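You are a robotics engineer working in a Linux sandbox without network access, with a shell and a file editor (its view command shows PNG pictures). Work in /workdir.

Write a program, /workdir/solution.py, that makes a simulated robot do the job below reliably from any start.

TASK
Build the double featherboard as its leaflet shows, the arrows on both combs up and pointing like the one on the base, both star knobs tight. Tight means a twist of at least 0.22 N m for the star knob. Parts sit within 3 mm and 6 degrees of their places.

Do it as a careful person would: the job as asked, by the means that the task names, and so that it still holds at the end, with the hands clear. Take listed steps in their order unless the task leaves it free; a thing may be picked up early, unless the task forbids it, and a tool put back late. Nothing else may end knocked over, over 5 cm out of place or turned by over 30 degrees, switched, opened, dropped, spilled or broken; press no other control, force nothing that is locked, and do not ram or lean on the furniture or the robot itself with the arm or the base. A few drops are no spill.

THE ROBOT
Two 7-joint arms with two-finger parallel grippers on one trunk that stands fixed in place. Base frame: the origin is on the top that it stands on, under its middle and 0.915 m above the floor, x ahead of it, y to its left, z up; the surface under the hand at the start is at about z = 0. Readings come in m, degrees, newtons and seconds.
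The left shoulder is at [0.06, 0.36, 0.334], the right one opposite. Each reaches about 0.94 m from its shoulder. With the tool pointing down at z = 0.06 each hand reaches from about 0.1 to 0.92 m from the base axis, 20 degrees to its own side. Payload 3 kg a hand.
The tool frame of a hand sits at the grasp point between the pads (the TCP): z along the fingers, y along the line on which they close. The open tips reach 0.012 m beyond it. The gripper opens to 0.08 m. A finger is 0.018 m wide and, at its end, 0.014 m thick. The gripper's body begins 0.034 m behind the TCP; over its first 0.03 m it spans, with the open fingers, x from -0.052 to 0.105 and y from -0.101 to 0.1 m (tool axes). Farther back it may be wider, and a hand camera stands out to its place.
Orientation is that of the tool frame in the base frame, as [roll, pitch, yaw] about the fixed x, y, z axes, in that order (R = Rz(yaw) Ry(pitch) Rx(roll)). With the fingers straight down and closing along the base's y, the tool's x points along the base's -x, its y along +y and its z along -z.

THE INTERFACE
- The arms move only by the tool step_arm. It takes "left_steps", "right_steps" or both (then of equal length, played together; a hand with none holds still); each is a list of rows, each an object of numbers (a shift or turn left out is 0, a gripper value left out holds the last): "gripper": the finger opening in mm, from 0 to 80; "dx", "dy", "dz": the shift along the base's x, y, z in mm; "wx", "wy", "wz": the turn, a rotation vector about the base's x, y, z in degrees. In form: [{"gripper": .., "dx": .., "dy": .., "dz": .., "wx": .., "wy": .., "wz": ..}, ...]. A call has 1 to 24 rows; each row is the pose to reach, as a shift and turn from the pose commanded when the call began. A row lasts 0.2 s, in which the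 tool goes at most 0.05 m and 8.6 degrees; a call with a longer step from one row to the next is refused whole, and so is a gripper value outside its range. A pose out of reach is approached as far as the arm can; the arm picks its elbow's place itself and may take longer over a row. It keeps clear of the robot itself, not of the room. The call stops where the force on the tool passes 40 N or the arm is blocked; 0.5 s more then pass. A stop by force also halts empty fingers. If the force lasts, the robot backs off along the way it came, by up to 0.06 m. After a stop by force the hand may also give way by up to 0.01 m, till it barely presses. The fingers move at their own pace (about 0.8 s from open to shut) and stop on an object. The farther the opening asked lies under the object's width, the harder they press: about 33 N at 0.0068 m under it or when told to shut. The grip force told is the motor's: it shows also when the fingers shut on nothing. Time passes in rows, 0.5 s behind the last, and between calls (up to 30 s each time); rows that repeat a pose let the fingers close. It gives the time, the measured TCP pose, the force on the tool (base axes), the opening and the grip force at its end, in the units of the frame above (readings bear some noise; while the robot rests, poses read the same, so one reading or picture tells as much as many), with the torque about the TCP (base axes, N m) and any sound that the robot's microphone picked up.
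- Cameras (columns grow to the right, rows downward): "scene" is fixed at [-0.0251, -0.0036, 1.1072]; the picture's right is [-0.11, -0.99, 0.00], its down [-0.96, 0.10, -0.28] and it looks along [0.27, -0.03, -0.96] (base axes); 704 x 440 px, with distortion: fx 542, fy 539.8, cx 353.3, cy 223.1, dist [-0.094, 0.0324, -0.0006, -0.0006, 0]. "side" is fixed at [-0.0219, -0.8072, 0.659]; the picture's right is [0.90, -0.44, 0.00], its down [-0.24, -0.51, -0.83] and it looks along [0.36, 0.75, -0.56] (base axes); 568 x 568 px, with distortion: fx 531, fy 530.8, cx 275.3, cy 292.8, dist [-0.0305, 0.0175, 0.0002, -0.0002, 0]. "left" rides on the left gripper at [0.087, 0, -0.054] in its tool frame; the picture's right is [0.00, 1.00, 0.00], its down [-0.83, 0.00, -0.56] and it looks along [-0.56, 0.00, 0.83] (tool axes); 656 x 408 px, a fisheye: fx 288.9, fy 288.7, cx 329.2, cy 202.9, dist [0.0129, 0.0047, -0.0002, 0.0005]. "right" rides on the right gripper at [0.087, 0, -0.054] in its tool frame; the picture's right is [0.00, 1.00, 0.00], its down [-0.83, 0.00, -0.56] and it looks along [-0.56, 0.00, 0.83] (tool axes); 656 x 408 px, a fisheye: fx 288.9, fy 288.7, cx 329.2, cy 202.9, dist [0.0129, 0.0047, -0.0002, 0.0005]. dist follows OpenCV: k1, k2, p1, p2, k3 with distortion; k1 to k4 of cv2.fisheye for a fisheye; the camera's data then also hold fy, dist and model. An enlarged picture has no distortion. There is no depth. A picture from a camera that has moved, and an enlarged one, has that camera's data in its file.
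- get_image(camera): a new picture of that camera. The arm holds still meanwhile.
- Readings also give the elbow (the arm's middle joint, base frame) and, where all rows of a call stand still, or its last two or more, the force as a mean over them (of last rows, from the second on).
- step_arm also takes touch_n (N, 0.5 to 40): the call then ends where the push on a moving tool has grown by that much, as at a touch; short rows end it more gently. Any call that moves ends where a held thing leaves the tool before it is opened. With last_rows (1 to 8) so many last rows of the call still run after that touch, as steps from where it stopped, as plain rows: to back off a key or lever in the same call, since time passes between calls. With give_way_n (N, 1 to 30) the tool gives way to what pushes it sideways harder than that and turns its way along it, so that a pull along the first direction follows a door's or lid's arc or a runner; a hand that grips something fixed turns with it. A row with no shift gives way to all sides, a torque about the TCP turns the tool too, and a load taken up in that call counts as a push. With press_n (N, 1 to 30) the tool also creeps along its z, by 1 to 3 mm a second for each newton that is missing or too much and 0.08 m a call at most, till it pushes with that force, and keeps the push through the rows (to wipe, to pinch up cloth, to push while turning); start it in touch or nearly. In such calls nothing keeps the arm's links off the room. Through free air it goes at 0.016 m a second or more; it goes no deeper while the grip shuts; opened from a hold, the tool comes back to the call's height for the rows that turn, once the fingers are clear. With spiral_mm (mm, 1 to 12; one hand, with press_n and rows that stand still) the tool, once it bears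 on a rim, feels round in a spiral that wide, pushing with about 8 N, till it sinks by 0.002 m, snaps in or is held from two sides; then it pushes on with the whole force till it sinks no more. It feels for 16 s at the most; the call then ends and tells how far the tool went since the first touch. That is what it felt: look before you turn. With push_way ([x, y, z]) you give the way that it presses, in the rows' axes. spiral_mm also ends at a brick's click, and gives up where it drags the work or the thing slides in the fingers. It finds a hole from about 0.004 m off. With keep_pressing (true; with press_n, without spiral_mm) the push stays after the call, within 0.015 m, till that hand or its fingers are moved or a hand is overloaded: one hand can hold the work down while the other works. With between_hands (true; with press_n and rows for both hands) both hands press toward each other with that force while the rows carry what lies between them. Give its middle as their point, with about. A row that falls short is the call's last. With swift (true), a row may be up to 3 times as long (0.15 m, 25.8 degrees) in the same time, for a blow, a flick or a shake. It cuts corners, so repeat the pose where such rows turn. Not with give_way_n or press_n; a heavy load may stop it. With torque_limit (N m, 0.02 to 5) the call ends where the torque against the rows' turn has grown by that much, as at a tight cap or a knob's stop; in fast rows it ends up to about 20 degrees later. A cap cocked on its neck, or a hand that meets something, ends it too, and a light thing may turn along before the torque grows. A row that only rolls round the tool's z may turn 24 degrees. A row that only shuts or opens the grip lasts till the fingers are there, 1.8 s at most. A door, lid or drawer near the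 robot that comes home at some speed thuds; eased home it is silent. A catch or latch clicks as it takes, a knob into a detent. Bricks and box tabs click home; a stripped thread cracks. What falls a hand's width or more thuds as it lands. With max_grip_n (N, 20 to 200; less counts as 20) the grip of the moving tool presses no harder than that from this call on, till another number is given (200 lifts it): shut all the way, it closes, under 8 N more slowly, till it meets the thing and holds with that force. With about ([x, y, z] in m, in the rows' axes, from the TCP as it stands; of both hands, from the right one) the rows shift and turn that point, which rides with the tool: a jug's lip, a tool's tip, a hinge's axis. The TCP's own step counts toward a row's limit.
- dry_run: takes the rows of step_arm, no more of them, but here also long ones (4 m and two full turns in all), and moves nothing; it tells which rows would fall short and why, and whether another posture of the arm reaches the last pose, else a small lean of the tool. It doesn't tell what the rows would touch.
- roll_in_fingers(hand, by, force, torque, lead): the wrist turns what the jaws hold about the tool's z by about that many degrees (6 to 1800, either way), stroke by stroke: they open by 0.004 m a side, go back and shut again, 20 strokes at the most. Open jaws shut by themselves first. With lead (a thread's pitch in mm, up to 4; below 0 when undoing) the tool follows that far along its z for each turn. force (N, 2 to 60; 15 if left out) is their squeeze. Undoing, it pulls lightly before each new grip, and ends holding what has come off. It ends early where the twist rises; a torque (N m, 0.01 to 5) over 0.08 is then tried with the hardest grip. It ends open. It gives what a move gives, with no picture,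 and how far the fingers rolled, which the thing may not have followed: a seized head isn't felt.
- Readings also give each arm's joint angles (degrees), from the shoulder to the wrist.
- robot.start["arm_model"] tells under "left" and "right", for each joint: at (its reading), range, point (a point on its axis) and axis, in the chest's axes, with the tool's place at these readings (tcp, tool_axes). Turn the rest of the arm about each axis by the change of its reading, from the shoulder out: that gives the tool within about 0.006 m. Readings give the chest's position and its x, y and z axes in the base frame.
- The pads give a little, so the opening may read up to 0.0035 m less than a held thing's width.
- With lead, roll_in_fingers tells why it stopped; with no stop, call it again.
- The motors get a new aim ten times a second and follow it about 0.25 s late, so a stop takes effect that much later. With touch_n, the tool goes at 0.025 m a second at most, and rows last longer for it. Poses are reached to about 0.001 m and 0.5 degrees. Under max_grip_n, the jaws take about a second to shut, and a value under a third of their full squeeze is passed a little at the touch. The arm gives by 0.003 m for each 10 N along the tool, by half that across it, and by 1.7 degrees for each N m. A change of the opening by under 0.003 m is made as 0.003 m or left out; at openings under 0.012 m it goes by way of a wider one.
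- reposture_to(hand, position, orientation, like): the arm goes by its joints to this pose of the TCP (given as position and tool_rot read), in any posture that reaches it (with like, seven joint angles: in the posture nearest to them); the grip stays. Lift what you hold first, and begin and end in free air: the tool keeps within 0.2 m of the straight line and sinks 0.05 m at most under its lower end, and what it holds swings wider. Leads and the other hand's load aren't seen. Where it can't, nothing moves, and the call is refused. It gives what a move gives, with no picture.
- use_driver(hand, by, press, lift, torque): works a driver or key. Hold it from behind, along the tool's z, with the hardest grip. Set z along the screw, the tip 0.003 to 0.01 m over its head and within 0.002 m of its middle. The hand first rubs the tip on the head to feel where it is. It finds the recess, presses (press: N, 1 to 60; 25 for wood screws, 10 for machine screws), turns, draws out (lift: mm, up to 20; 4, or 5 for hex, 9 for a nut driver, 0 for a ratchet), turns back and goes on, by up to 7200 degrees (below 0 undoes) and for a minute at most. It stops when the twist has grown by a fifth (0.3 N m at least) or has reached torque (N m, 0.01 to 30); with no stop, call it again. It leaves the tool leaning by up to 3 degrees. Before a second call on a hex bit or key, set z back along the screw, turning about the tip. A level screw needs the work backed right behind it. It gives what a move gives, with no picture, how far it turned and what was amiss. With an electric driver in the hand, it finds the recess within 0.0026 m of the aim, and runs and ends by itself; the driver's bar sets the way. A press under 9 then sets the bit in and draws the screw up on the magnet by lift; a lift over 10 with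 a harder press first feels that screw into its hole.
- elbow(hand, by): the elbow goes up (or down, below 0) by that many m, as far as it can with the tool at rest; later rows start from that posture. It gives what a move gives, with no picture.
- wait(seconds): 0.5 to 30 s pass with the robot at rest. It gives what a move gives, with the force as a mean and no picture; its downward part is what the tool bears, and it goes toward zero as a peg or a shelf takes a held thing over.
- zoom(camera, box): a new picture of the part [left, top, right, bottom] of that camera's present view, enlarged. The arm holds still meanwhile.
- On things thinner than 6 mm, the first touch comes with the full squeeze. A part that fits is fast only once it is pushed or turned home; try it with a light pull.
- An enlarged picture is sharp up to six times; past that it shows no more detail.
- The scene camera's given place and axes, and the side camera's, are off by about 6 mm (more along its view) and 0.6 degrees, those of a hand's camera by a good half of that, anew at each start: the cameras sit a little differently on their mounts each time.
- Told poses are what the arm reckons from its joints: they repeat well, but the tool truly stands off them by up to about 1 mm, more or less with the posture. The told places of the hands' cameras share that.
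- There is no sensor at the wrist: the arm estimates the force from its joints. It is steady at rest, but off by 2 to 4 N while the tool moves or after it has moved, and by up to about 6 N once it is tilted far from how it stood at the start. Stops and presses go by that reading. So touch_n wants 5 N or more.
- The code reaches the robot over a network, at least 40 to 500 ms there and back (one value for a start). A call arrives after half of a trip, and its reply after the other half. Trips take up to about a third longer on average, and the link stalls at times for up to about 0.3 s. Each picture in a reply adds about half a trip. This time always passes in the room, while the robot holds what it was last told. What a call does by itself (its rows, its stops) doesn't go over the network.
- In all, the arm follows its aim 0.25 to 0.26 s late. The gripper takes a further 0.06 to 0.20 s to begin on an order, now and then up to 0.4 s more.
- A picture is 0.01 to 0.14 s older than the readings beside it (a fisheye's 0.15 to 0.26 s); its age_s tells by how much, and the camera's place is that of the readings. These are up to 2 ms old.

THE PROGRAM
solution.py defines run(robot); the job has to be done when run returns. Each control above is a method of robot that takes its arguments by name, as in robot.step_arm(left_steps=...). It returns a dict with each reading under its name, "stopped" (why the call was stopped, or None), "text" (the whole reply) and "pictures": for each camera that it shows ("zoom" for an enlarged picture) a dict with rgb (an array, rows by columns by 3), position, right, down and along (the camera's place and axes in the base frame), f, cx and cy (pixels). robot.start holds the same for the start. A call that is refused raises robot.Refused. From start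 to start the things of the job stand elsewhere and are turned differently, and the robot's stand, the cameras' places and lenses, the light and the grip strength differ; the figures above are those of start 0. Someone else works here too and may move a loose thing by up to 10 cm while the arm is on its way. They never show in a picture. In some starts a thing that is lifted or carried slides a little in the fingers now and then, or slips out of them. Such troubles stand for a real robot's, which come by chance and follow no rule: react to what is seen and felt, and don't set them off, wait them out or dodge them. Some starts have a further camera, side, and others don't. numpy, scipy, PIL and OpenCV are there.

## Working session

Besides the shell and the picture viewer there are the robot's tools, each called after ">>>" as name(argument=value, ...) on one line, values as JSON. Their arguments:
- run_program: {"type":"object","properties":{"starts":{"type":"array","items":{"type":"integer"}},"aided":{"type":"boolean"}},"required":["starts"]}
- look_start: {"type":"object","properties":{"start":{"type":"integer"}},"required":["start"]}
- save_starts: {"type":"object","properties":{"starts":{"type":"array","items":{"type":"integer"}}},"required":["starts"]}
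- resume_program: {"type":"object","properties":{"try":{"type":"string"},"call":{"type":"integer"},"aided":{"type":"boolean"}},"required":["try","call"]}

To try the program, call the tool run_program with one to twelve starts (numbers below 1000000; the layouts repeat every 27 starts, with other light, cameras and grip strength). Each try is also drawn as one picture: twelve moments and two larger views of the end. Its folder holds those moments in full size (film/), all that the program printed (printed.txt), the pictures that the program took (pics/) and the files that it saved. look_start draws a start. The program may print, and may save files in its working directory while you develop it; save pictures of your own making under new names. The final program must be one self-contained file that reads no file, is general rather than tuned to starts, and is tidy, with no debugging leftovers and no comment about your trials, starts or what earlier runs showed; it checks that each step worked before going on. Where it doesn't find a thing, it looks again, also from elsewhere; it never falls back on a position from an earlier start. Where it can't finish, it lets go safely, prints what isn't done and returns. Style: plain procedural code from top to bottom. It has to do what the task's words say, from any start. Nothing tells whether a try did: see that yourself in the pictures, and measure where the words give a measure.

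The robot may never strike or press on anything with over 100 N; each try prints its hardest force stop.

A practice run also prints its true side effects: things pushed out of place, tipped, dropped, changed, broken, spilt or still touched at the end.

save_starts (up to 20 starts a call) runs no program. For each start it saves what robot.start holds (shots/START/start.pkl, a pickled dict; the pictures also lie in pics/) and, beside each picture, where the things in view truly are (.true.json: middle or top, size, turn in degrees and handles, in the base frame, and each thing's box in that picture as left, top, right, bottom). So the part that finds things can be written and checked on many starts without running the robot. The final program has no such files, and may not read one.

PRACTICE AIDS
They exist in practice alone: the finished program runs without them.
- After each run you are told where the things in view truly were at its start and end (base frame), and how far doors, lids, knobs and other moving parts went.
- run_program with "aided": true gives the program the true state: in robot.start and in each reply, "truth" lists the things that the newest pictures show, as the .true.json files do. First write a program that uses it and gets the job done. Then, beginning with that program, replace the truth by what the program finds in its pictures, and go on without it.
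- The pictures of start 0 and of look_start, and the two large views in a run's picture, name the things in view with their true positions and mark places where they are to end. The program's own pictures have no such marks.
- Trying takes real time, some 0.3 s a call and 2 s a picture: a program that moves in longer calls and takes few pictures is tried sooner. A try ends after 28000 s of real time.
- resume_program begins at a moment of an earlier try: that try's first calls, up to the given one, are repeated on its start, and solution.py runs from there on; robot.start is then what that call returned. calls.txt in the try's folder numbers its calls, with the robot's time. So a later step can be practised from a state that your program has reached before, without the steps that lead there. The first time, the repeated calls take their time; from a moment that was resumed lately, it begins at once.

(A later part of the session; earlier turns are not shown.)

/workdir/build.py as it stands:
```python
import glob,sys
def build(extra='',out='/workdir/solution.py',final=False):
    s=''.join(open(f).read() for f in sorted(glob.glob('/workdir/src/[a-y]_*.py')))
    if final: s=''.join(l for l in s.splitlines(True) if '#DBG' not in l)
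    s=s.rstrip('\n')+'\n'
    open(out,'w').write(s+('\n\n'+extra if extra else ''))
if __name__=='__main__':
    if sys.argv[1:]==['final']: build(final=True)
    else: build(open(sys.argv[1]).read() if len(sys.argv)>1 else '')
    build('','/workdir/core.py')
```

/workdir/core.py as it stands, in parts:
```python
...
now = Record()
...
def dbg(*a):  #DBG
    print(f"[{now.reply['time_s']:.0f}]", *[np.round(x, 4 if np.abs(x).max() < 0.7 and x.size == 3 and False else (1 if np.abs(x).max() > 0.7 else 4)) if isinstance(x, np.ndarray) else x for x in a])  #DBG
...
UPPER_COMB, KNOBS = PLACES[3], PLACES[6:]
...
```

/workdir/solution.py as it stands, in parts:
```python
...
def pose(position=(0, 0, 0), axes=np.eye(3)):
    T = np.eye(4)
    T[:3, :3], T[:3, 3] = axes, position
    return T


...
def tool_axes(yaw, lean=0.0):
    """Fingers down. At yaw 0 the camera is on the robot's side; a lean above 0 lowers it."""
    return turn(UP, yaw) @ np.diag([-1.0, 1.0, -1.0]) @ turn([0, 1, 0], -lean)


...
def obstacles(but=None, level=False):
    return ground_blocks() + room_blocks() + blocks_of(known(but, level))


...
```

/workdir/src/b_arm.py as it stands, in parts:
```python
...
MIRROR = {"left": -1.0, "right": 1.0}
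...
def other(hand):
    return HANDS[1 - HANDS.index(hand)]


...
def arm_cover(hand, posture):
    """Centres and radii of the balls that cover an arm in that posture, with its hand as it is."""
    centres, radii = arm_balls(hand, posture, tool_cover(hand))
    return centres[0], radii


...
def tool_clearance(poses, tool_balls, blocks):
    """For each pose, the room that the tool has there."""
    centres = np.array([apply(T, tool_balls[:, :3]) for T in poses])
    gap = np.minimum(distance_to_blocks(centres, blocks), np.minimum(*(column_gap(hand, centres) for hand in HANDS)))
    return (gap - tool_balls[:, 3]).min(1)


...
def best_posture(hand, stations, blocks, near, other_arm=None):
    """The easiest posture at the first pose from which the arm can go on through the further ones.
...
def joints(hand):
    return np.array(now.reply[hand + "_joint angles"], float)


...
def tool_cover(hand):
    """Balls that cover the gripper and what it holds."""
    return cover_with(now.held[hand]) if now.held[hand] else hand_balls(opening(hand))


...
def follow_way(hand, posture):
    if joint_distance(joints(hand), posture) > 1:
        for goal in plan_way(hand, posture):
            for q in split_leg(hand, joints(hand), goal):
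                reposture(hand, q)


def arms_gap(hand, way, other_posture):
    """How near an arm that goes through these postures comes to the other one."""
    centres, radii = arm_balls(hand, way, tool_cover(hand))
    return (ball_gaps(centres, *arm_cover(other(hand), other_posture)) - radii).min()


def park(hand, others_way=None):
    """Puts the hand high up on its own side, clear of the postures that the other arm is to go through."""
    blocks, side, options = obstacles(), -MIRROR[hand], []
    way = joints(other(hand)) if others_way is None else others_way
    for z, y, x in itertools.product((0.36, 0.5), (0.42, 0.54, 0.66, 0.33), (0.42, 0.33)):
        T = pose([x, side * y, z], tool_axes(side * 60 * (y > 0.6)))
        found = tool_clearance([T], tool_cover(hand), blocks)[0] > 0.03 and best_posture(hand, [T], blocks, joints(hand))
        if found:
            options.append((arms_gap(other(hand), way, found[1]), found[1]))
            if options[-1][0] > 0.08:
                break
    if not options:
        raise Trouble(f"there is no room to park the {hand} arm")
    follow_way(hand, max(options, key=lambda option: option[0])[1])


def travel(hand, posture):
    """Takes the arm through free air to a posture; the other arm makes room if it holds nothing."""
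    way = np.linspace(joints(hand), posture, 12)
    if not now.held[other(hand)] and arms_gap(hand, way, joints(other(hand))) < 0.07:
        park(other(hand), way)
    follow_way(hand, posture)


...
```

```bash
cd /workdir; cat src/j_fit.py src/k_run.py
```

```text
# ---------------------------------------------------------------- fitting parts on the base

PITCH = 0.00125
TIGHT = 0.22
KNOB_OPENING, KNOB_HOVER = 0.054, 0.065


def locate_base(hand):
    """Measures anew where the base stands. Tells whether the hand's camera shows it about where it was."""
    B, base = base_pose(), lying("base")[0]
    view = view_of(hand, apply(B, [-0.02, 0, 0.035]), 0.11)
    others = known(but=base) + [Record(kind=grip.kind, T=tool(holder) @ grip.T) for holder, grip in now.held.items() if grip]
    for yaw in (0, -10, 10):
        merit, T = fit_large(view, "base", B @ pose(axes=turn(UP, yaw)), others)
        dbg('base', hand, f'{merit:.2f}', 'at', T[:3, 3], 'moved', 1000 * (T[:3, 3] - B[:3, 3]), 'yaw', round(heading(T[:3, 0]), 1)); draw(view, [('base', T, others)], 'base')  #DBG
        if merit > FAIR["base"]:
            base.T = T
            return True
    return False


def sittings(place):
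    """The poses in which a part may sit at its place. A comb that is not yet clamped droops on its feathers' side."""
    if place.kind == "knob":
        return [pose(place.spot + z * UP, turn(UP, spin)) for z in (0, 0.004, 0.008) for spin in range(0, 60, 12)]
    pivot = np.array([0.011, 0, TOP_COMB] if place.spot[2] >= TOP_COMB else [0.014, 0, PLATE])
    return [pose(pivot, turn([0, 1, 0], droop)) @ pose(place.spot - pivot) for droop in (0, 6, 12, 17)]


def look_at_place(hand, place):
    """The best support, and the pose on the base, for the part at a place; and all other parts that are known."""
    B, kind = base_pose(), place.kind
    guesses = [B @ T for T in sittings(place)]
    middle = middle_of(kind, guesses[0])
    others = [thing for thing in known() if thing.kind != kind or np.linalg.norm(middle_of(kind, thing.T) - middle) > 0.014]
    view = view_of(hand, middle, SHAPES[kind].radius + 0.015)
    guesses += [slide_match(view, kind, T, 0.004, others)[1] for T in guesses if kind == "washer"]
    slack = {"comb": [5, 2, 1, 1, 4, 4], "knob": [0.7, 0.7, 4, 1, 1, 12]}.get(kind, [1.5, 1.5, 1, 3, 3, 1])
    fits = [refine([view], kind, T, slack, B[:3, :3], searches=(12, 8, 5, 3, 2, 2), others=others) for T in guesses]
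    merit, T = max(((support(view, kind, T, others), T) for T in fits), key=lambda fit: fit[0])
    draw(view, [(kind, T, others)], 'inspect')  #DBG
    return merit, inverse(B) @ T, others


def inspect(hand, place):
    """Notes the part at a place as fitted if the hand's camera shows it sitting there. Tells whether it does.

    One that is on its stud but sits badly is noted as a loose part, to be taken off again.
    """
    locate_base(hand)
    kind, (merit, T, others) = place.kind, look_at_place(hand, place)
    off = T[:3, 3] - place.spot
    sits = merit > FAIR[kind] - 0.1 and np.hypot(*off[:2]) < 0.004 and -0.003 < off[2] < (0.011 if kind == "knob" else 0.006)
    if kind == "comb":
        sits &= abs(T[0, 3]) < 0.0025 and abs(heading(T[:3, 0])) < 3.5
    dbg('inspect', hand, place.name, f'{merit:.2f}', sits, 'off', 1000 * off, 'tilt', round(angle(T[:3, 2], UP), 1), 'yaw', round(heading(T[:3, 0]), 1))  #DBG
    if sits or merit > FAIR[kind]:
        now.things = [thing for thing in now.things if any(thing is kept for kept in others)]
    if sits:
        now.fitted[place.name] = Record(kind=kind, spot=place.spot, T=T if kind in ("knob", "comb") else pose(place.spot))
    elif merit > FAIR[kind] and place.name not in now.fitted:
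        add_thing(kind, base_pose() @ T, 2.0)
    return sits


def held_on_base(hand):
    """The pose of the part in a hand, in the base's frame."""
    return inverse(base_pose()) @ tool(hand) @ now.held[hand].T


def yaw_of(hand):
    return heading(tool(hand)[:3, 1]) - 90


def windup(hand):
    """How far a hand that points down has to roll back to have the best room for half a turn clockwise."""
    return MIRROR[hand] * (joints(hand)[6] - (JOINT_LOW[6] + JOINT_HIGH[6]) / 2) + 90


def face_base(hand):
    """Rolls a hand that points down till its camera is on the robot's side, where the combs do not hide the base."""
    roll(hand, windup(hand) + (-yaw_of(hand) - windup(hand) + 260) % 360 - 260)


def thread_on_stud(hand, place, plan):
    """From the viewpoint, brings the part's hole over the stud and lowers it till the stud is in it. Tells whether it is."""
    grip = now.held[hand]
    if grip.kind == "knob":
        roll(hand, windup(hand))
    seat = tool_for(grip, place, yaw_of(hand))
    at_tip = shifted(seat, (STUD_TOP - (THREAD_START if grip.kind == "knob" else place.spot[2])) * UP)
    for height in (0.022, 0.005):
        glide(hand, shifted(at_tip, height * UP), stride=0.02 if height > 0.01 else 0.01)
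        settle()
    dbg('over the stud', 1000 * (tool(hand)[:3, 3] - at_tip[:3, 3]))  #DBG
    lower(hand, 0.013, touch=7)
    dbg('lowered', 1000 * held_on_base(hand)[:3, 3], now.reply['stopped'])  #DBG
    for feeling in ({}, {"spiral_mm": 3}):
        if held_on_base(hand)[2, 3] > STUD_TOP - 0.003:
            play(hand, [{}] * 3, press_n=8, push_way=[0, 0, -1], **feeling)
            dbg('SPIRAL', feeling, 1000 * held_on_base(hand)[:3, 3], [l for l in now.reply['text'].split('\n') if 'since' in l], now.reply[hand + '_force'])  #DBG
    if held_on_base(hand)[2, 3] > STUD_TOP - 0.003 or grip.kind == "knob":
        return held_on_base(hand)[2, 3] <= STUD_TOP - 0.003
    goal = place.spot[2] + plan.drop
    for _ in range(3):
        if not lower(hand, held_on_base(hand)[2, 3] - goal - 0.005, touch=10, stride=0.004):
            break
    lower(hand, held_on_base(hand)[2, 3] - goal + 0.002, touch=6, stride=0.001)
    dbg('seated', 1000 * held_on_base(hand)[:3, 3], 'goal', goal, now.reply['stopped'])  #DBG
    return held_on_base(hand)[2, 3] < goal + 0.005


def centre_comb(hand, place, lift):
    """Shifts the comb in the hand along its slots till it sits as the leaflet shows, lifting it that much meanwhile."""
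    for _ in range(2):
        locate_base(hand)
        look_at_held(hand)
        B, T = base_pose(), held_on_base(hand)
        off, askew = T[0, 3] - place.spot[0], heading(T[:3, 0])
        dbg('centre', 1000 * T[:3, 3], askew)  #DBG
        if abs(off) < 0.0007 and abs(askew) < 1:
            return
        at = B @ pose(T[:3, 3] - [off, 0, 0], turn(UP, -askew) @ T[:3, :3]) @ inverse(now.held[hand].T)
        rise(hand, tool(hand)[2, 3] + lift)
        slide(hand, shifted(at, lift * UP), stride=0.001, rest=1, touch_n=6)
        lower(hand, 1.5 * lift, touch=6, stride=0.001)


def stroke(hand, press, degrees=180, **options):
    """Turns the knob in a hand clockwise, following its thread. Tells whether it came to a stop."""
    angles = np.r_[0, 0, np.linspace(0, degrees, 23)[1:]]
    rows = [{"wz": -float(a), "dz": -1000 * (press + PITCH * float(a) / 360)} for a in angles]
    return bool(play(hand, rows, **options))


def fit(hand, place, plan):
    """Puts the part in a hand on its place, lets go and looks at it."""
    grip, now.spot = now.held[hand], base_pose()[:3, 3]
    travel(hand, plan.posture)
    for tried in range(4):
        if not locate_base(hand):
            raise Trouble("the base is not where it was")
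        look_at_held(hand)
        plan = plan_fitting(hand, grip, place, joints(hand))
        if plan is None:
            raise Trouble(f"the {grip.kind} cannot be fitted as it sits in the hand")
        dbg('fitting', hand, 'yaw', plan.yaw, 'drop', plan.drop, 'cost', round(plan.cost))  #DBG
        viewpoint = viewpoint_for(grip, place, tool_for(grip, place, plan.yaw))
        if is_near(hand, viewpoint, joints(hand) if tried else plan.posture):
            glide(hand, viewpoint)
            if thread_on_stud(hand, place, plan):
                break
            rise(hand, viewpoint[2, 3])
        travel(hand, plan.posture)
    else:
        raise Trouble(f"the {grip.kind} does not go onto the stud")
    if grip.kind == "comb":
        centre_comb(hand, place, lift=0.002)
    if grip.kind == "knob":
        stroke(hand, 0.002, torque_limit=0.6, about=(tool(hand)[:3, :3] @ grip.T[:3, 3]).tolist())
    release(hand, 0.016 if grip.kind == "knob" else 0.012)
    rise(hand, viewpoint[2, 3] + 0.015)
    if grip.kind == "knob":
        face_base(hand)
    if not inspect(hand, place):
        raise Trouble(f"the {place.name} is not seen to sit in its place")


def wring(hand, idle):
    """Turns a knob on in small steps, pressing so that the base stays put.

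    Tells whether the knob prised the fingers apart, which takes more twist than is asked, and whether the twist read high.
    """
    play(hand, [{"dz": -3.0}, {"dz": -6.0}, {"dz": -6.0}])
    twists, openings = [0.0] * 6, [opening(hand)]
    for _ in range(12):
        stopped = play(hand, [{"wz": -1.0}, {"wz": -2.0}, {"wz": -2.0}])
        twists.append(twist(hand) - idle)
        openings.append(opening(hand))
        prised = openings[-1] - min(openings) > 0.0007 and twists[-1] > TIGHT
        if prised or stopped or np.mean(twists[-4:]) > 3 * TIGHT:
            break
    dbg('wring', prised, (100 * np.array(twists[6:])).round().astype(int), (1e4 * np.array(openings)).round().astype(int), 'idle', round(idle, 2), 'force', now.reply[hand + '_force'], now.reply[hand + '_grasp_force'])  #DBG
    return prised, np.mean(twists[-4:]) > 2 * TIGHT


def hover_over_knob(place):
    """Brings the best hand over a knob that is on its stud and looks at that. Returns the hand."""
    now.spot = base_pose()[:3, 3]
    above = pose(apply(base_pose(), place.spot + KNOB_HOVER * UP), tool_axes(0))
    options = [(best_posture(hand, [above, shifted(above, -0.045 * UP)], obstacles(), joints(hand)), hand) for hand in HANDS]
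    options = [(found[0], hand, found[1]) for found, hand in options if found]
    if not options:
        raise Trouble(f"no hand reaches the {place.name}")
    _, hand, posture = min(options, key=lambda option: option[0])
    travel(hand, posture)
    set_grip(hand, KNOB_OPENING)
    if not inspect(hand, place):
        raise Trouble(f"the {place.name} is not seen on its stud")
    return hand


def take_knob(hand, T, back, force):
    """Rolls the hand back by about that angle and shuts it on two flats of the knob at T. Returns the idle twist."""
    flats = heading(T[:3, 0])
    roll(hand, back + (flats - yaw_of(hand) - back + 30) % 60 - 30)
    at = pose(T[:3, 3] + 0.021 * UP, tool_axes(yaw_of(hand) + (flats - yaw_of(hand) + 30) % 60 - 30))
    if tool(hand)[2, 3] > at[2, 3] + 0.025:
        glide(hand, shifted(at, 0.02 * UP))
    if not feel_toward(hand, at):
        raise Trouble("the fingers do not get round the knob")
    idle = twist(hand)
    set_grip(hand, 0, force)
    if not 0.032 < opening(hand) < 0.042:
        raise Trouble("the fingers got no hold of the knob")
    return idle


def leave_knob(hand, place):
    set_grip(hand, KNOB_OPENING)
    rise(hand, apply(base_pose(), place.spot)[2] + KNOB_HOVER)


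def screw_down(hand, place):
    """Turns a knob, grip by grip, till it comes to a stop, and then wrings it. Returns what the wringing tells."""
    T, idle, wrung = base_pose() @ now.fitted[place.name].T, [0.0], 0
    is_snug = place.name in now.tight
    while True:
        idle.append(take_knob(hand, T, windup(hand), force=20))
        start, to_go = yaw_of(hand), (inverse(base_pose()) @ T)[2, 3] - place.spot[2]
        if is_snug:
            prised, reads_high = wring(hand, np.mean(idle))
            is_snug, wrung = False, wrung + 1
            if prised or reads_high or wrung == 2:
                return prised, reads_high
        else:
            is_snug = stroke(hand, 0.005, torque_limit=0.65 if to_go > 0.0015 else 0.35) or to_go < -0.0012
            is_snug = is_snug or (start - yaw_of(hand) + 90) % 360 < 180
            dbg('stroke', hand, round(start), round(yaw_of(hand)), 'snug', is_snug, 'to go', round(1000 * to_go, 1), 'opening', opening(hand), 'twist', twist(hand), now.reply[hand + '_force'])  #DBG
        sunk = PITCH * ((start - yaw_of(hand) + 90) % 360 - 90) / 360
        T = pose(T[:3, 3] - sunk * UP, turn(UP, yaw_of(hand)))
        set_grip(hand, KNOB_OPENING)


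def tighten(place):
    """Screws a knob that sits on its stud down, and notes it as tight if it proves so.

    It does if it prises the fingers apart, or if it turns the base along while that is pressed onto the board.
    """
    hand = hover_over_knob(place)
    before = base_pose()
    try:
        prised, reads_high = screw_down(hand, place)
    finally:
        leave_knob(hand, place)
    face_base(hand)
    now.tight.discard(place.name)
    if not inspect(hand, place):
        raise Trouble(f"the {place.name} is not seen on its stud")
    is_down = now.fitted[place.name].T[2, 3] < place.spot[2] + 0.002
    if is_down and (prised or reads_high and turn_between(before, base_pose()) > 3):
        now.tight.add(place.name)
        merit, T, _ = look_at_place(hand, UPPER_COMB)
        now.comb_off = np.linalg.norm(T[:2, 3]) if merit > FAIR["comb"] else now.comb_off
        dbg('watch', f'{merit:.2f}', 1000 * (T[:3, 3] - [0, 0, TOP_COMB]), 'tilt', round(angle(T[:3, 2], UP), 1), 'yaw', round(heading(T[:3, 0]), 1))  #DBG


def ease(place):
    """Undoes a knob by a third of a turn."""
    hand = hover_over_knob(place)
    now.tight.discard(place.name)
    try:
        take_knob(hand, base_pose() @ now.fitted[place.name].T, windup(hand) - 150, force=200)
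        stroke(hand, 0.007, degrees=-120)
    finally:
        leave_knob(hand, place)
    face_base(hand)
    locate_base(hand)


def true_up(knob):
    """Eases the knob that holds the upper comb and centres that again, for it may creep as it is drawn down level."""
    ease(knob)
    comb = now.fitted.pop(UPPER_COMB.name)
    comb.T = pose(comb.spot)
    try:
        plan = plan_picking(Record(kind="comb", T=base_pose() @ comb.T), UPPER_COMB)
    finally:
        now.fitted[UPPER_COMB.name] = comb
    travel(plan.hand, plan.posture)
    if not locate_base(plan.hand):
        raise Trouble("the base is not where it was")
    grasp(plan.hand, plan.grip, base_pose() @ comb.T @ inverse(plan.grip.T))
    try:
        centre_comb(plan.hand, UPPER_COMB, lift=0)
    finally:
        if now.held[plan.hand]:
            release(plan.hand, 0.018)
    glide(plan.hand, backed(tool(plan.hand), HOVER))


# ---------------------------------------------------------------- the job

HALVES = {"left": (-0.025, 0.19, BOARD_TOP), "right": (-0.025, -0.25, BOARD_TOP)}


def begin(robot):
    now.robot, now.reply, now.is_still, now.random = robot, robot.start, True, np.random.default_rng(0)
    now.held, now.things, now.fitted, now.tight, now.comb_off = dict.fromkeys(HANDS), [], {}, set(), 0.0
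    now.board, now.board_colour, now.spot, now.misses, now.failed_grasps = None, {}, None, [], []
    now.mount = {camera: np.eye(4) for camera in robot.start["pictures"]}
    now.first = {camera: label(picture, camera) for camera, picture in robot.start["pictures"].items()}
    now.seat = {hand: inverse(tool(hand)) @ camera_pose(now.first[hand]) for hand in HANDS}


def survey():
    """Finds the kit board, then looks over each half of it with the hand of that side."""
    calibrated = {hand: calibrate(hand, now.first[hand]) for hand in HANDS}
    now.board = find_board(now.first.values())
    if now.board is None:
        for hand in HANDS:
            slide(hand, shifted(tool(hand), [0, -0.12 * MIRROR[hand], 0.08]), touch_n=10)
        now.board = find_board([photo(camera) for camera in now.first])
    if now.board is None:
        raise DeadEnd("the kit board is not to be seen")
    for hand, centre in HALVES.items():
        overlook([hand], apply(now.board, centre), 0.45)
        if not calibrated[hand]:
            calibrate(hand, photo(hand))
        scan(hand, apply(now.board, centre), 0.22)


def look_over_base(place, yaw=0, slant=25):
    """Looks closely at the base: how its top comb lies, whether the part for a place is on, and what lies loose on top."""
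    target = apply(base_pose(), [0, 0, place.spot[2]])
    hand = overlook(HANDS, target, 0.26, yaw, slant)
    inspect(hand, place)
    for comb in [comb for comb in PLACES if comb.kind == "comb" and comb.name in now.fitted][-1:]:
        merit, T, _ = look_at_place(hand, comb)
        now.fitted[comb.name].T = T if merit > FAIR["comb"] else now.fitted[comb.name].T
    if any(missing(kind) > 0 for kind in SMALL):
        find_small(view_of(hand, target, 0.13), target, 0.1, thorough=True, on_top=True)
    if missing("comb") > 0:
        find_comb_on_base(hand, base_pose())
    dbg('on top', hand, [(t.kind, (1000 * middle_of(t.kind, t.T)).round().astype(int).tolist(), round(angle(t.T[:3, 2], UP)), round(float(t.merit), 2)) for t in now.things if np.linalg.norm(t.T[:3, 3] - target) < 0.15])  #DBG


def search(kind, place):
    """Looks over the bench, ever more closely and from other sides, till all parts of this kind have turned up."""
    wide = [(centre, 0.45, 0.22, 0, 0, False) for centre in HALVES.values()]
    outer = [((x, y, 0), 0.4, 0.2, 0, 0, False) for x, y in ((-0.2, 0), (-0.05, -0.5), (0, 0.45))]
    close = [((-0.02, y, BOARD_TOP), 0.33, 0.17, yaw, 15, True) for yaw in (60, -60) for y in (0, -0.28, 0.28)]
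    for centre, distance, reach, yaw, slant, thorough in wide + outer + close:
        if missing(kind) <= 0:
            return
        if (centre, distance, reach, yaw, slant, thorough) == close[0]:
            now.misses = []
        try:
            target = apply(now.board, centre)
            scan(overlook(HANDS, target, distance, yaw, slant), target, reach, thorough)
            if missing(kind) > 0 and lying("base") and abs(centre[1]) < 0.1:
                look_over_base(place, 2 * yaw, 2 * slant)
        except Trouble as trouble:
            print("Looking on, as", trouble)
    if not lying(kind) and place.name not in now.fitted:
        raise DeadEnd(f"no {kind} is to be found")


def in_the_way_of(place):
    """The loose parts that lie where a part, or the fingers that bring it, have to go."""
    x, y, z = 1000 * place.spot
    space = mm_block(-42, 71, -80, 80, -5, 200) if place.kind == "comb" else mm_block(x - 38, x + 38, y - 38, y + 38, z + 1, 200)
    to_base = inverse(base_pose())
    return [thing for thing in now.things if thing.kind != "base"
            and distance_to_blocks(apply(to_base @ thing.T, SHAPES[thing.kind].edges[:, :3]), [space]).min() < 0.002]


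def bring_part(place):
    """Picks up the part for a place and fits it. One that is in the way, or lies badly, is put down better instead."""
    search("base", place)
    if not in_the_way_of(place):
        search(place.kind, place)
    if place.name in now.fitted:
        return
    thing = (in_the_way_of(place) + lying(place.kind))[0]
    try:
        hand = pick_up(thing, place)
    except NoRoom as trouble:
        shove(thing)
        raise Trouble(f"{trouble}, so it was pushed")
    for _ in range(2):
        grip = now.held[hand]
        if grip.kind != place.kind or in_the_way_of(place):
            break
        plan = plan_fitting(hand, grip, place, joints(hand))
        if plan:
            return fit(hand, place, plan)
        plan = plan_handover(hand, grip, place, joints(hand))
        if not plan:
            break
        hand = hand_over(hand, place, plan)
    put_down(hand)


def free_hands():
    """Lifts the hands clear of the work and puts down what they hold."""
    for hand in sorted(HANDS, key=lambda hand: now.held[hand] is not None):
        if not now.held[hand] and opening(hand) < 0.03:
            set_grip(hand, 0.03)
        if tool(hand)[2, 2] > -0.5 and not now.held[hand]:
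            slide(hand, backed(tool(hand), 0.05), touch_n=10)
        rise(hand, 0.135)
        if now.held[hand]:
            put_down(hand)


def take_stock(place):
    """After some trouble: frees the hands and looks at what lies where it happened."""
    target, bases = np.r_[now.spot[:2], BOARD_TOP], lying("base")
    free_hands()
    hand = overlook(HANDS, target, 0.38)
    scan(hand, target, 0.19)
    if bases and not lying("base") and missing("comb") > 0:
        find_comb_on_base(hand, bases[0].T)
        confirm_large(hand, "base", bases[0].T)
    search("base", place)
    if np.linalg.norm(base_pose()[:3, 3] - target) < 0.2:
        look_over_base(place)


def attempt(step, place):
    """Takes a step of the work at a place. After a trouble it takes stock, till that goes well."""
    for task in [step] + [take_stock] * 5:
        try:
            return task(place)
        except Trouble as trouble:
            print(f"At the {place.name}: {trouble}")
    raise DeadEnd(f"there is no way to go on with the {place.name}")


def work_at(place):
    """Works at a place till it is done."""
    for _ in range(14):
        attempt(tighten if place.name in now.fitted else bring_part, place)
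        if place.name in (now.tight if place.kind == "knob" else now.fitted):
            return
    raise DeadEnd(f"the {place.name} kept going wrong")


def finish():
    """Leaves both hands empty and clear of the work."""
    for hand in HANDS if now.board is not None else ():
        try:
            free_hands()
            park(hand)
        except Trouble as trouble:
            print("While clearing the hands:", trouble)


def run(robot):
    begin(robot)
    try:
        survey()
        for place in PLACES[:-1]:
            work_at(place)
        for _ in range(3):
            if now.comb_off > 0.002:
                attempt(true_up, KNOBS[0])
                work_at(KNOBS[0])
        work_at(KNOBS[1])
        # Tightening the second knob may have eased the first.
        work_at(KNOBS[0])
    except (Trouble, DeadEnd) as reason:
        print("Stopping:", reason)
    finish()
    dbg('crept', np.percentile([c[0] for c in now.crept], [50, 90, 100]), np.percentile([c[1] for c in now.crept], [50, 90, 100]), len(now.crept))  #DBG
    undone = [f"the {place.name} is not fitted" for place in PLACES if place.name not in now.fitted]
    undone += [f"the {place.name} is not tight" for place in KNOBS if place.name not in now.tight]
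    undone += ["the upper comb is not centred"] if now.comb_off > 0.003 else []
    print("Not done: " + ", ".join(undone) if undone else "The featherboard is built and both knobs are tight.")
```

```bash
cd /workdir; cat story.sh; for s in 103 104; do echo == $s; grep -n -B6 -A6 "no proper hold\|no room" runs/033_start$s/printed.txt | cut -c1-260; done
```

```text
grep -E 'DROP|^At |shove|put down|inspect.*True|Stopping|watch|STOP.*(force|left the|block)|SPIRAL|plan |grasp.*False|Looking|While|centre|^\{' $1/printed.txt | cut -c1-${2:-170}
== 103
122-[758] put down right knob tilt 13 at [ 0.3316 -0.32    0.0258] lean 48
123-[780] plan right knob plan_fitting lean 12 yaw -151 cost 20 196
124-[789] hover right knob 0.42 then 0.42 colour True at [ 0.3325 -0.3197  0.024 ] moved [ 1.   0.5 -3.1] tilt 180
125-[789] plan right knob plan_handover lean 10 yaw -211 cost 60 324
126-[810] hover right knob 0.43 then 0.42 colour True at [ 0.3327 -0.3199  0.024 ] moved [ 0.2429 -0.2621 -0.0003] tilt 180
127-[835] grasp right knob True opening 0.0344 off [ 0.1257  0.0082 -0.1078]
128:At the second knob: the right hand got no proper hold of a knob
129-[849] scan right [ 0.3315 -0.3202  0.012 ] [('base', [284, 0, 28], 0, 0.51), ('knob', [331, -322, 24], 180, 0.58)]
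130-[849] plan right knob plan_handover lean 10 yaw -3 cost 60 311
131-[879] hover right knob 0.39 then 0.36 colour True at [ 0.3319 -0.3207  0.024 ] moved [ 0.7  1.1 -0.1] tilt 180
132-[904] grasp right knob True opening 0.018 off [0.3 0.2 2. ]
133-[917] held right knob 0.30 0.38 shift [0.  0.5 1.3] turn [0.2 1.  0.6]
134-[928] grasp left knob True opening 0.0352 off [ 0.2969 -0.2255 -0.0227]
== 104
33-[155] grasp right spacer True opening 0.0207 off [ 0.1114 -0.1102 -0.171 ]
34-[158] held right spacer 0.79 0.79 shift [0.1755 0.049  0.1077] turn [ 0.0535 -0.2334 -0.1928]
35-[158] put down right spacer tilt 7 at [ 0.2579 -0.318   0.0232] lean 35
36-[177] plan left spacer plan_fitting lean 12 yaw -120 cost 30 237
37-[190] hover left spacer 0.74 then 0.74 colour True at [ 0.2597 -0.318   0.022 ] moved [ 2.1  0.2 -3.7] tilt 0
38-[200] grasp left spacer True opening 0.0215 off [ 0.4635  0.3391 -0.2675]
39:At the second spacer: the right arm has no room where it is to go
40-[206] held left spacer 0.84 0.84 shift [-0.508   0.0763 -0.3434] turn [ 0.253   0.311  -0.0054]
41-[206] put down left spacer tilt 0 at [ 0.2579 -0.318   0.022 ] lean 0
42-[228] scan right [0.3093 0.0001 0.012 ] [('comb', [413, 235, 27], 180, 0.56), ('knob', [334, -301, 23], 2, 0.8), ('washer', [358, -233, 21], 0, 0.81), ('washer', [268, -234, 21], 0, 0.94), ('spacer', [259, -318, 22], 1, 1.0), ('base', [286, 0, 28], 0, 0.62)
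43-[241] base right 0.53 at [0.3093 0.0003 0.0121] moved [ 0.673  -0.3633  0.3188] yaw 0.4
44-[241] inspect right second spacer 0.13 False off [4.7 0.9 3.4] tilt 17.0 yaw 0.1
45-[241] on top right [('base', [286, 0, 28], 0, 0.62), ('knob', [439, -31, 24], 1, 0.51)]
--
94-[445] inspect right second washer 0.72 True off [0.6 0.2 2. ] tilt 12.8 yaw 0.0
95-[445] plan right knob plan_fitting lean 10 yaw 41 cost 20 147
96-[452] hover right knob 0.48 then 0.46 colour True at [ 0.3339 -0.3025  0.024 ] moved [ 0.3 -1.5  0.5] tilt 0
97-[452] plan left knob plan_fitting lean 0 yaw -19 cost 0 172
98-[463] hover left knob 0.60 then 0.61 colour True at [ 0.3345 -0.3016  0.024 ] moved [0.6 0.9 0. ] tilt 0
99-[475] grasp left knob True opening 0.0 off [ 0.5726 -0.1963 -0.4676]
100:At the first knob: the left hand got no proper hold of a knob
101-[488] scan right [ 0.3337 -0.301   0.012 ] [('base', [286, 0, 28], 0, 0.62), ('knob', [439, -31, 24], 1, 0.51)]
102-[512] scan left [0.33   0.1924 0.012 ] [('knob', [439, -31, 24], 1, 0.51), ('base', [286, 0, 28], 0, 0.63)]
103-[538] scan right [ 0.3325 -0.2476  0.012 ] [('knob', [439, -31, 24], 1, 0.51), ('base', [286, 0, 28], 0, 0.63), ('knob', [412, -252, 23], 3, 0.63)]
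104-[538] plan right knob plan_fitting lean 1 yaw -21 cost 0 68
105-[557] hover right knob 0.46 then 0.41 colour True at [ 0.4116 -0.2528  0.024 ] moved [-0.1 -1.   0.5] tilt 0
106-[568] grasp right knob True opening 0.0355 off [ 0.1579 -0.0445  0.0462]
```

```bash
cd /workdir; cat exp/drops.py; cat > exp/trueup.py <<'EOF'
_work_at = work_at
def work_at(place):
    if place is UPPER_COMB: place.spot[0] = 0.0016
    _work_at(place)
    if place is UPPER_COMB: place.spot[0] = -0.0009
    if place is KNOBS[0] and not getattr(now, 'forced', 0):
        dbg('FORCED true up; comb_off', now.comb_off)
        now.forced = 1; now.comb_off = max(now.comb_off, 0.0025)
EOF
python3 build.py exp/trueup.py
```

```text
_thread = thread_on_stud
_run = run
_centre = centre_comb
def thread_on_stud(hand, place, plan):
    todo = now.drops.get(place.name)
    if todo:
        dx, dy = todo.pop(0)
        grip = now.held[hand]
        seat = tool_for(grip, place, yaw_of(hand))
        at = shifted(seat, (STUD_TOP + 0.022 - (THREAD_START if grip.kind == "knob" else place.spot[2])) * UP + [dx, dy, 0])
        glide(hand, at)
        dbg('DROP', place.name, dx, dy)
        now.spot = apply(tool(hand) @ grip.T, SHAPES[grip.kind].middle)
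        release(hand, 0.016)
        raise Trouble("dropped on purpose")
    return _thread(hand, place, plan)
def centre_comb(hand, place, lift):
    if place is UPPER_COMB and lift and now.misplace:
        place = Record(spot=np.array([0.0019, 0, 0]))
    return _centre(hand, place, lift)
def run(robot):
    r = np.random.default_rng(int(abs(robot.start['left_position'][0] * 1e4 + robot.start['right_position'][1] * 1e5)))
    pick = lambda lo, hi: [(round(r.uniform(lo, hi), 3), round(r.uniform(-0.02, 0.02), 3))]
    now.drops = {r.choice(["lower comb", "upper comb"]): pick(-0.02, 0.07), r.choice(["first spacer", "second spacer"]): pick(-0.03, 0.03),
                 r.choice(["first washer", "second washer"]): pick(-0.03, 0.03), r.choice(["first knob", "second knob"]): pick(-0.03, 0.03)}
    now.misplace = r.random() < 0.6
    print(now.drops, now.misplace)
    _run(robot)
```

```bash
cd /workdir; python3 - <<'EOF'
p='src/b_arm.py'; s=open(p).read()
old=s[s.index('def park(hand'):s.index('def travel(hand')]
new='''def park(hand, others_way=None):
    """Puts the hand high up on its own side, as clear as can be of the postures that the other arm is to go through."""
    blocks, side, options = obstacles(), -MIRROR[hand], []
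    other_arm = arm_cover(other(hand), joints(other(hand)))
    way = joints(other(hand)) if others_way is None else others_way
    for z, y, x in itertools.product((0.36, 0.5), (0.42, 0.54, 0.66, 0.33), (0.42, 0.33)):
        T = pose([x, side * y, z], tool_axes(side * 60 * (y > 0.6)))
        has_room = tool_clearance([T], tool_cover(hand), blocks)[0] > 0.03
        found = has_room and best_posture(hand, [T], blocks, joints(hand), other_arm)
        if found:
            options.append((arms_gap(other(hand), way, found[1]), found[1]))
            if options[-1][0] > 0.08:
                break
    if options:
        follow_way(hand, max(options, key=lambda option: option[0])[1])


'''
open(p,'w').write(s.replace(old,new))
EOF
python3 build.py exp/trueup.py; grep -n "best_posture(.*other_arm" solution.py
```

```text
283:def best_posture(hand, stations, blocks, near, other_arm=None):
471:        found = has_room and best_posture(hand, [T], blocks, joints(hand), other_arm)
```

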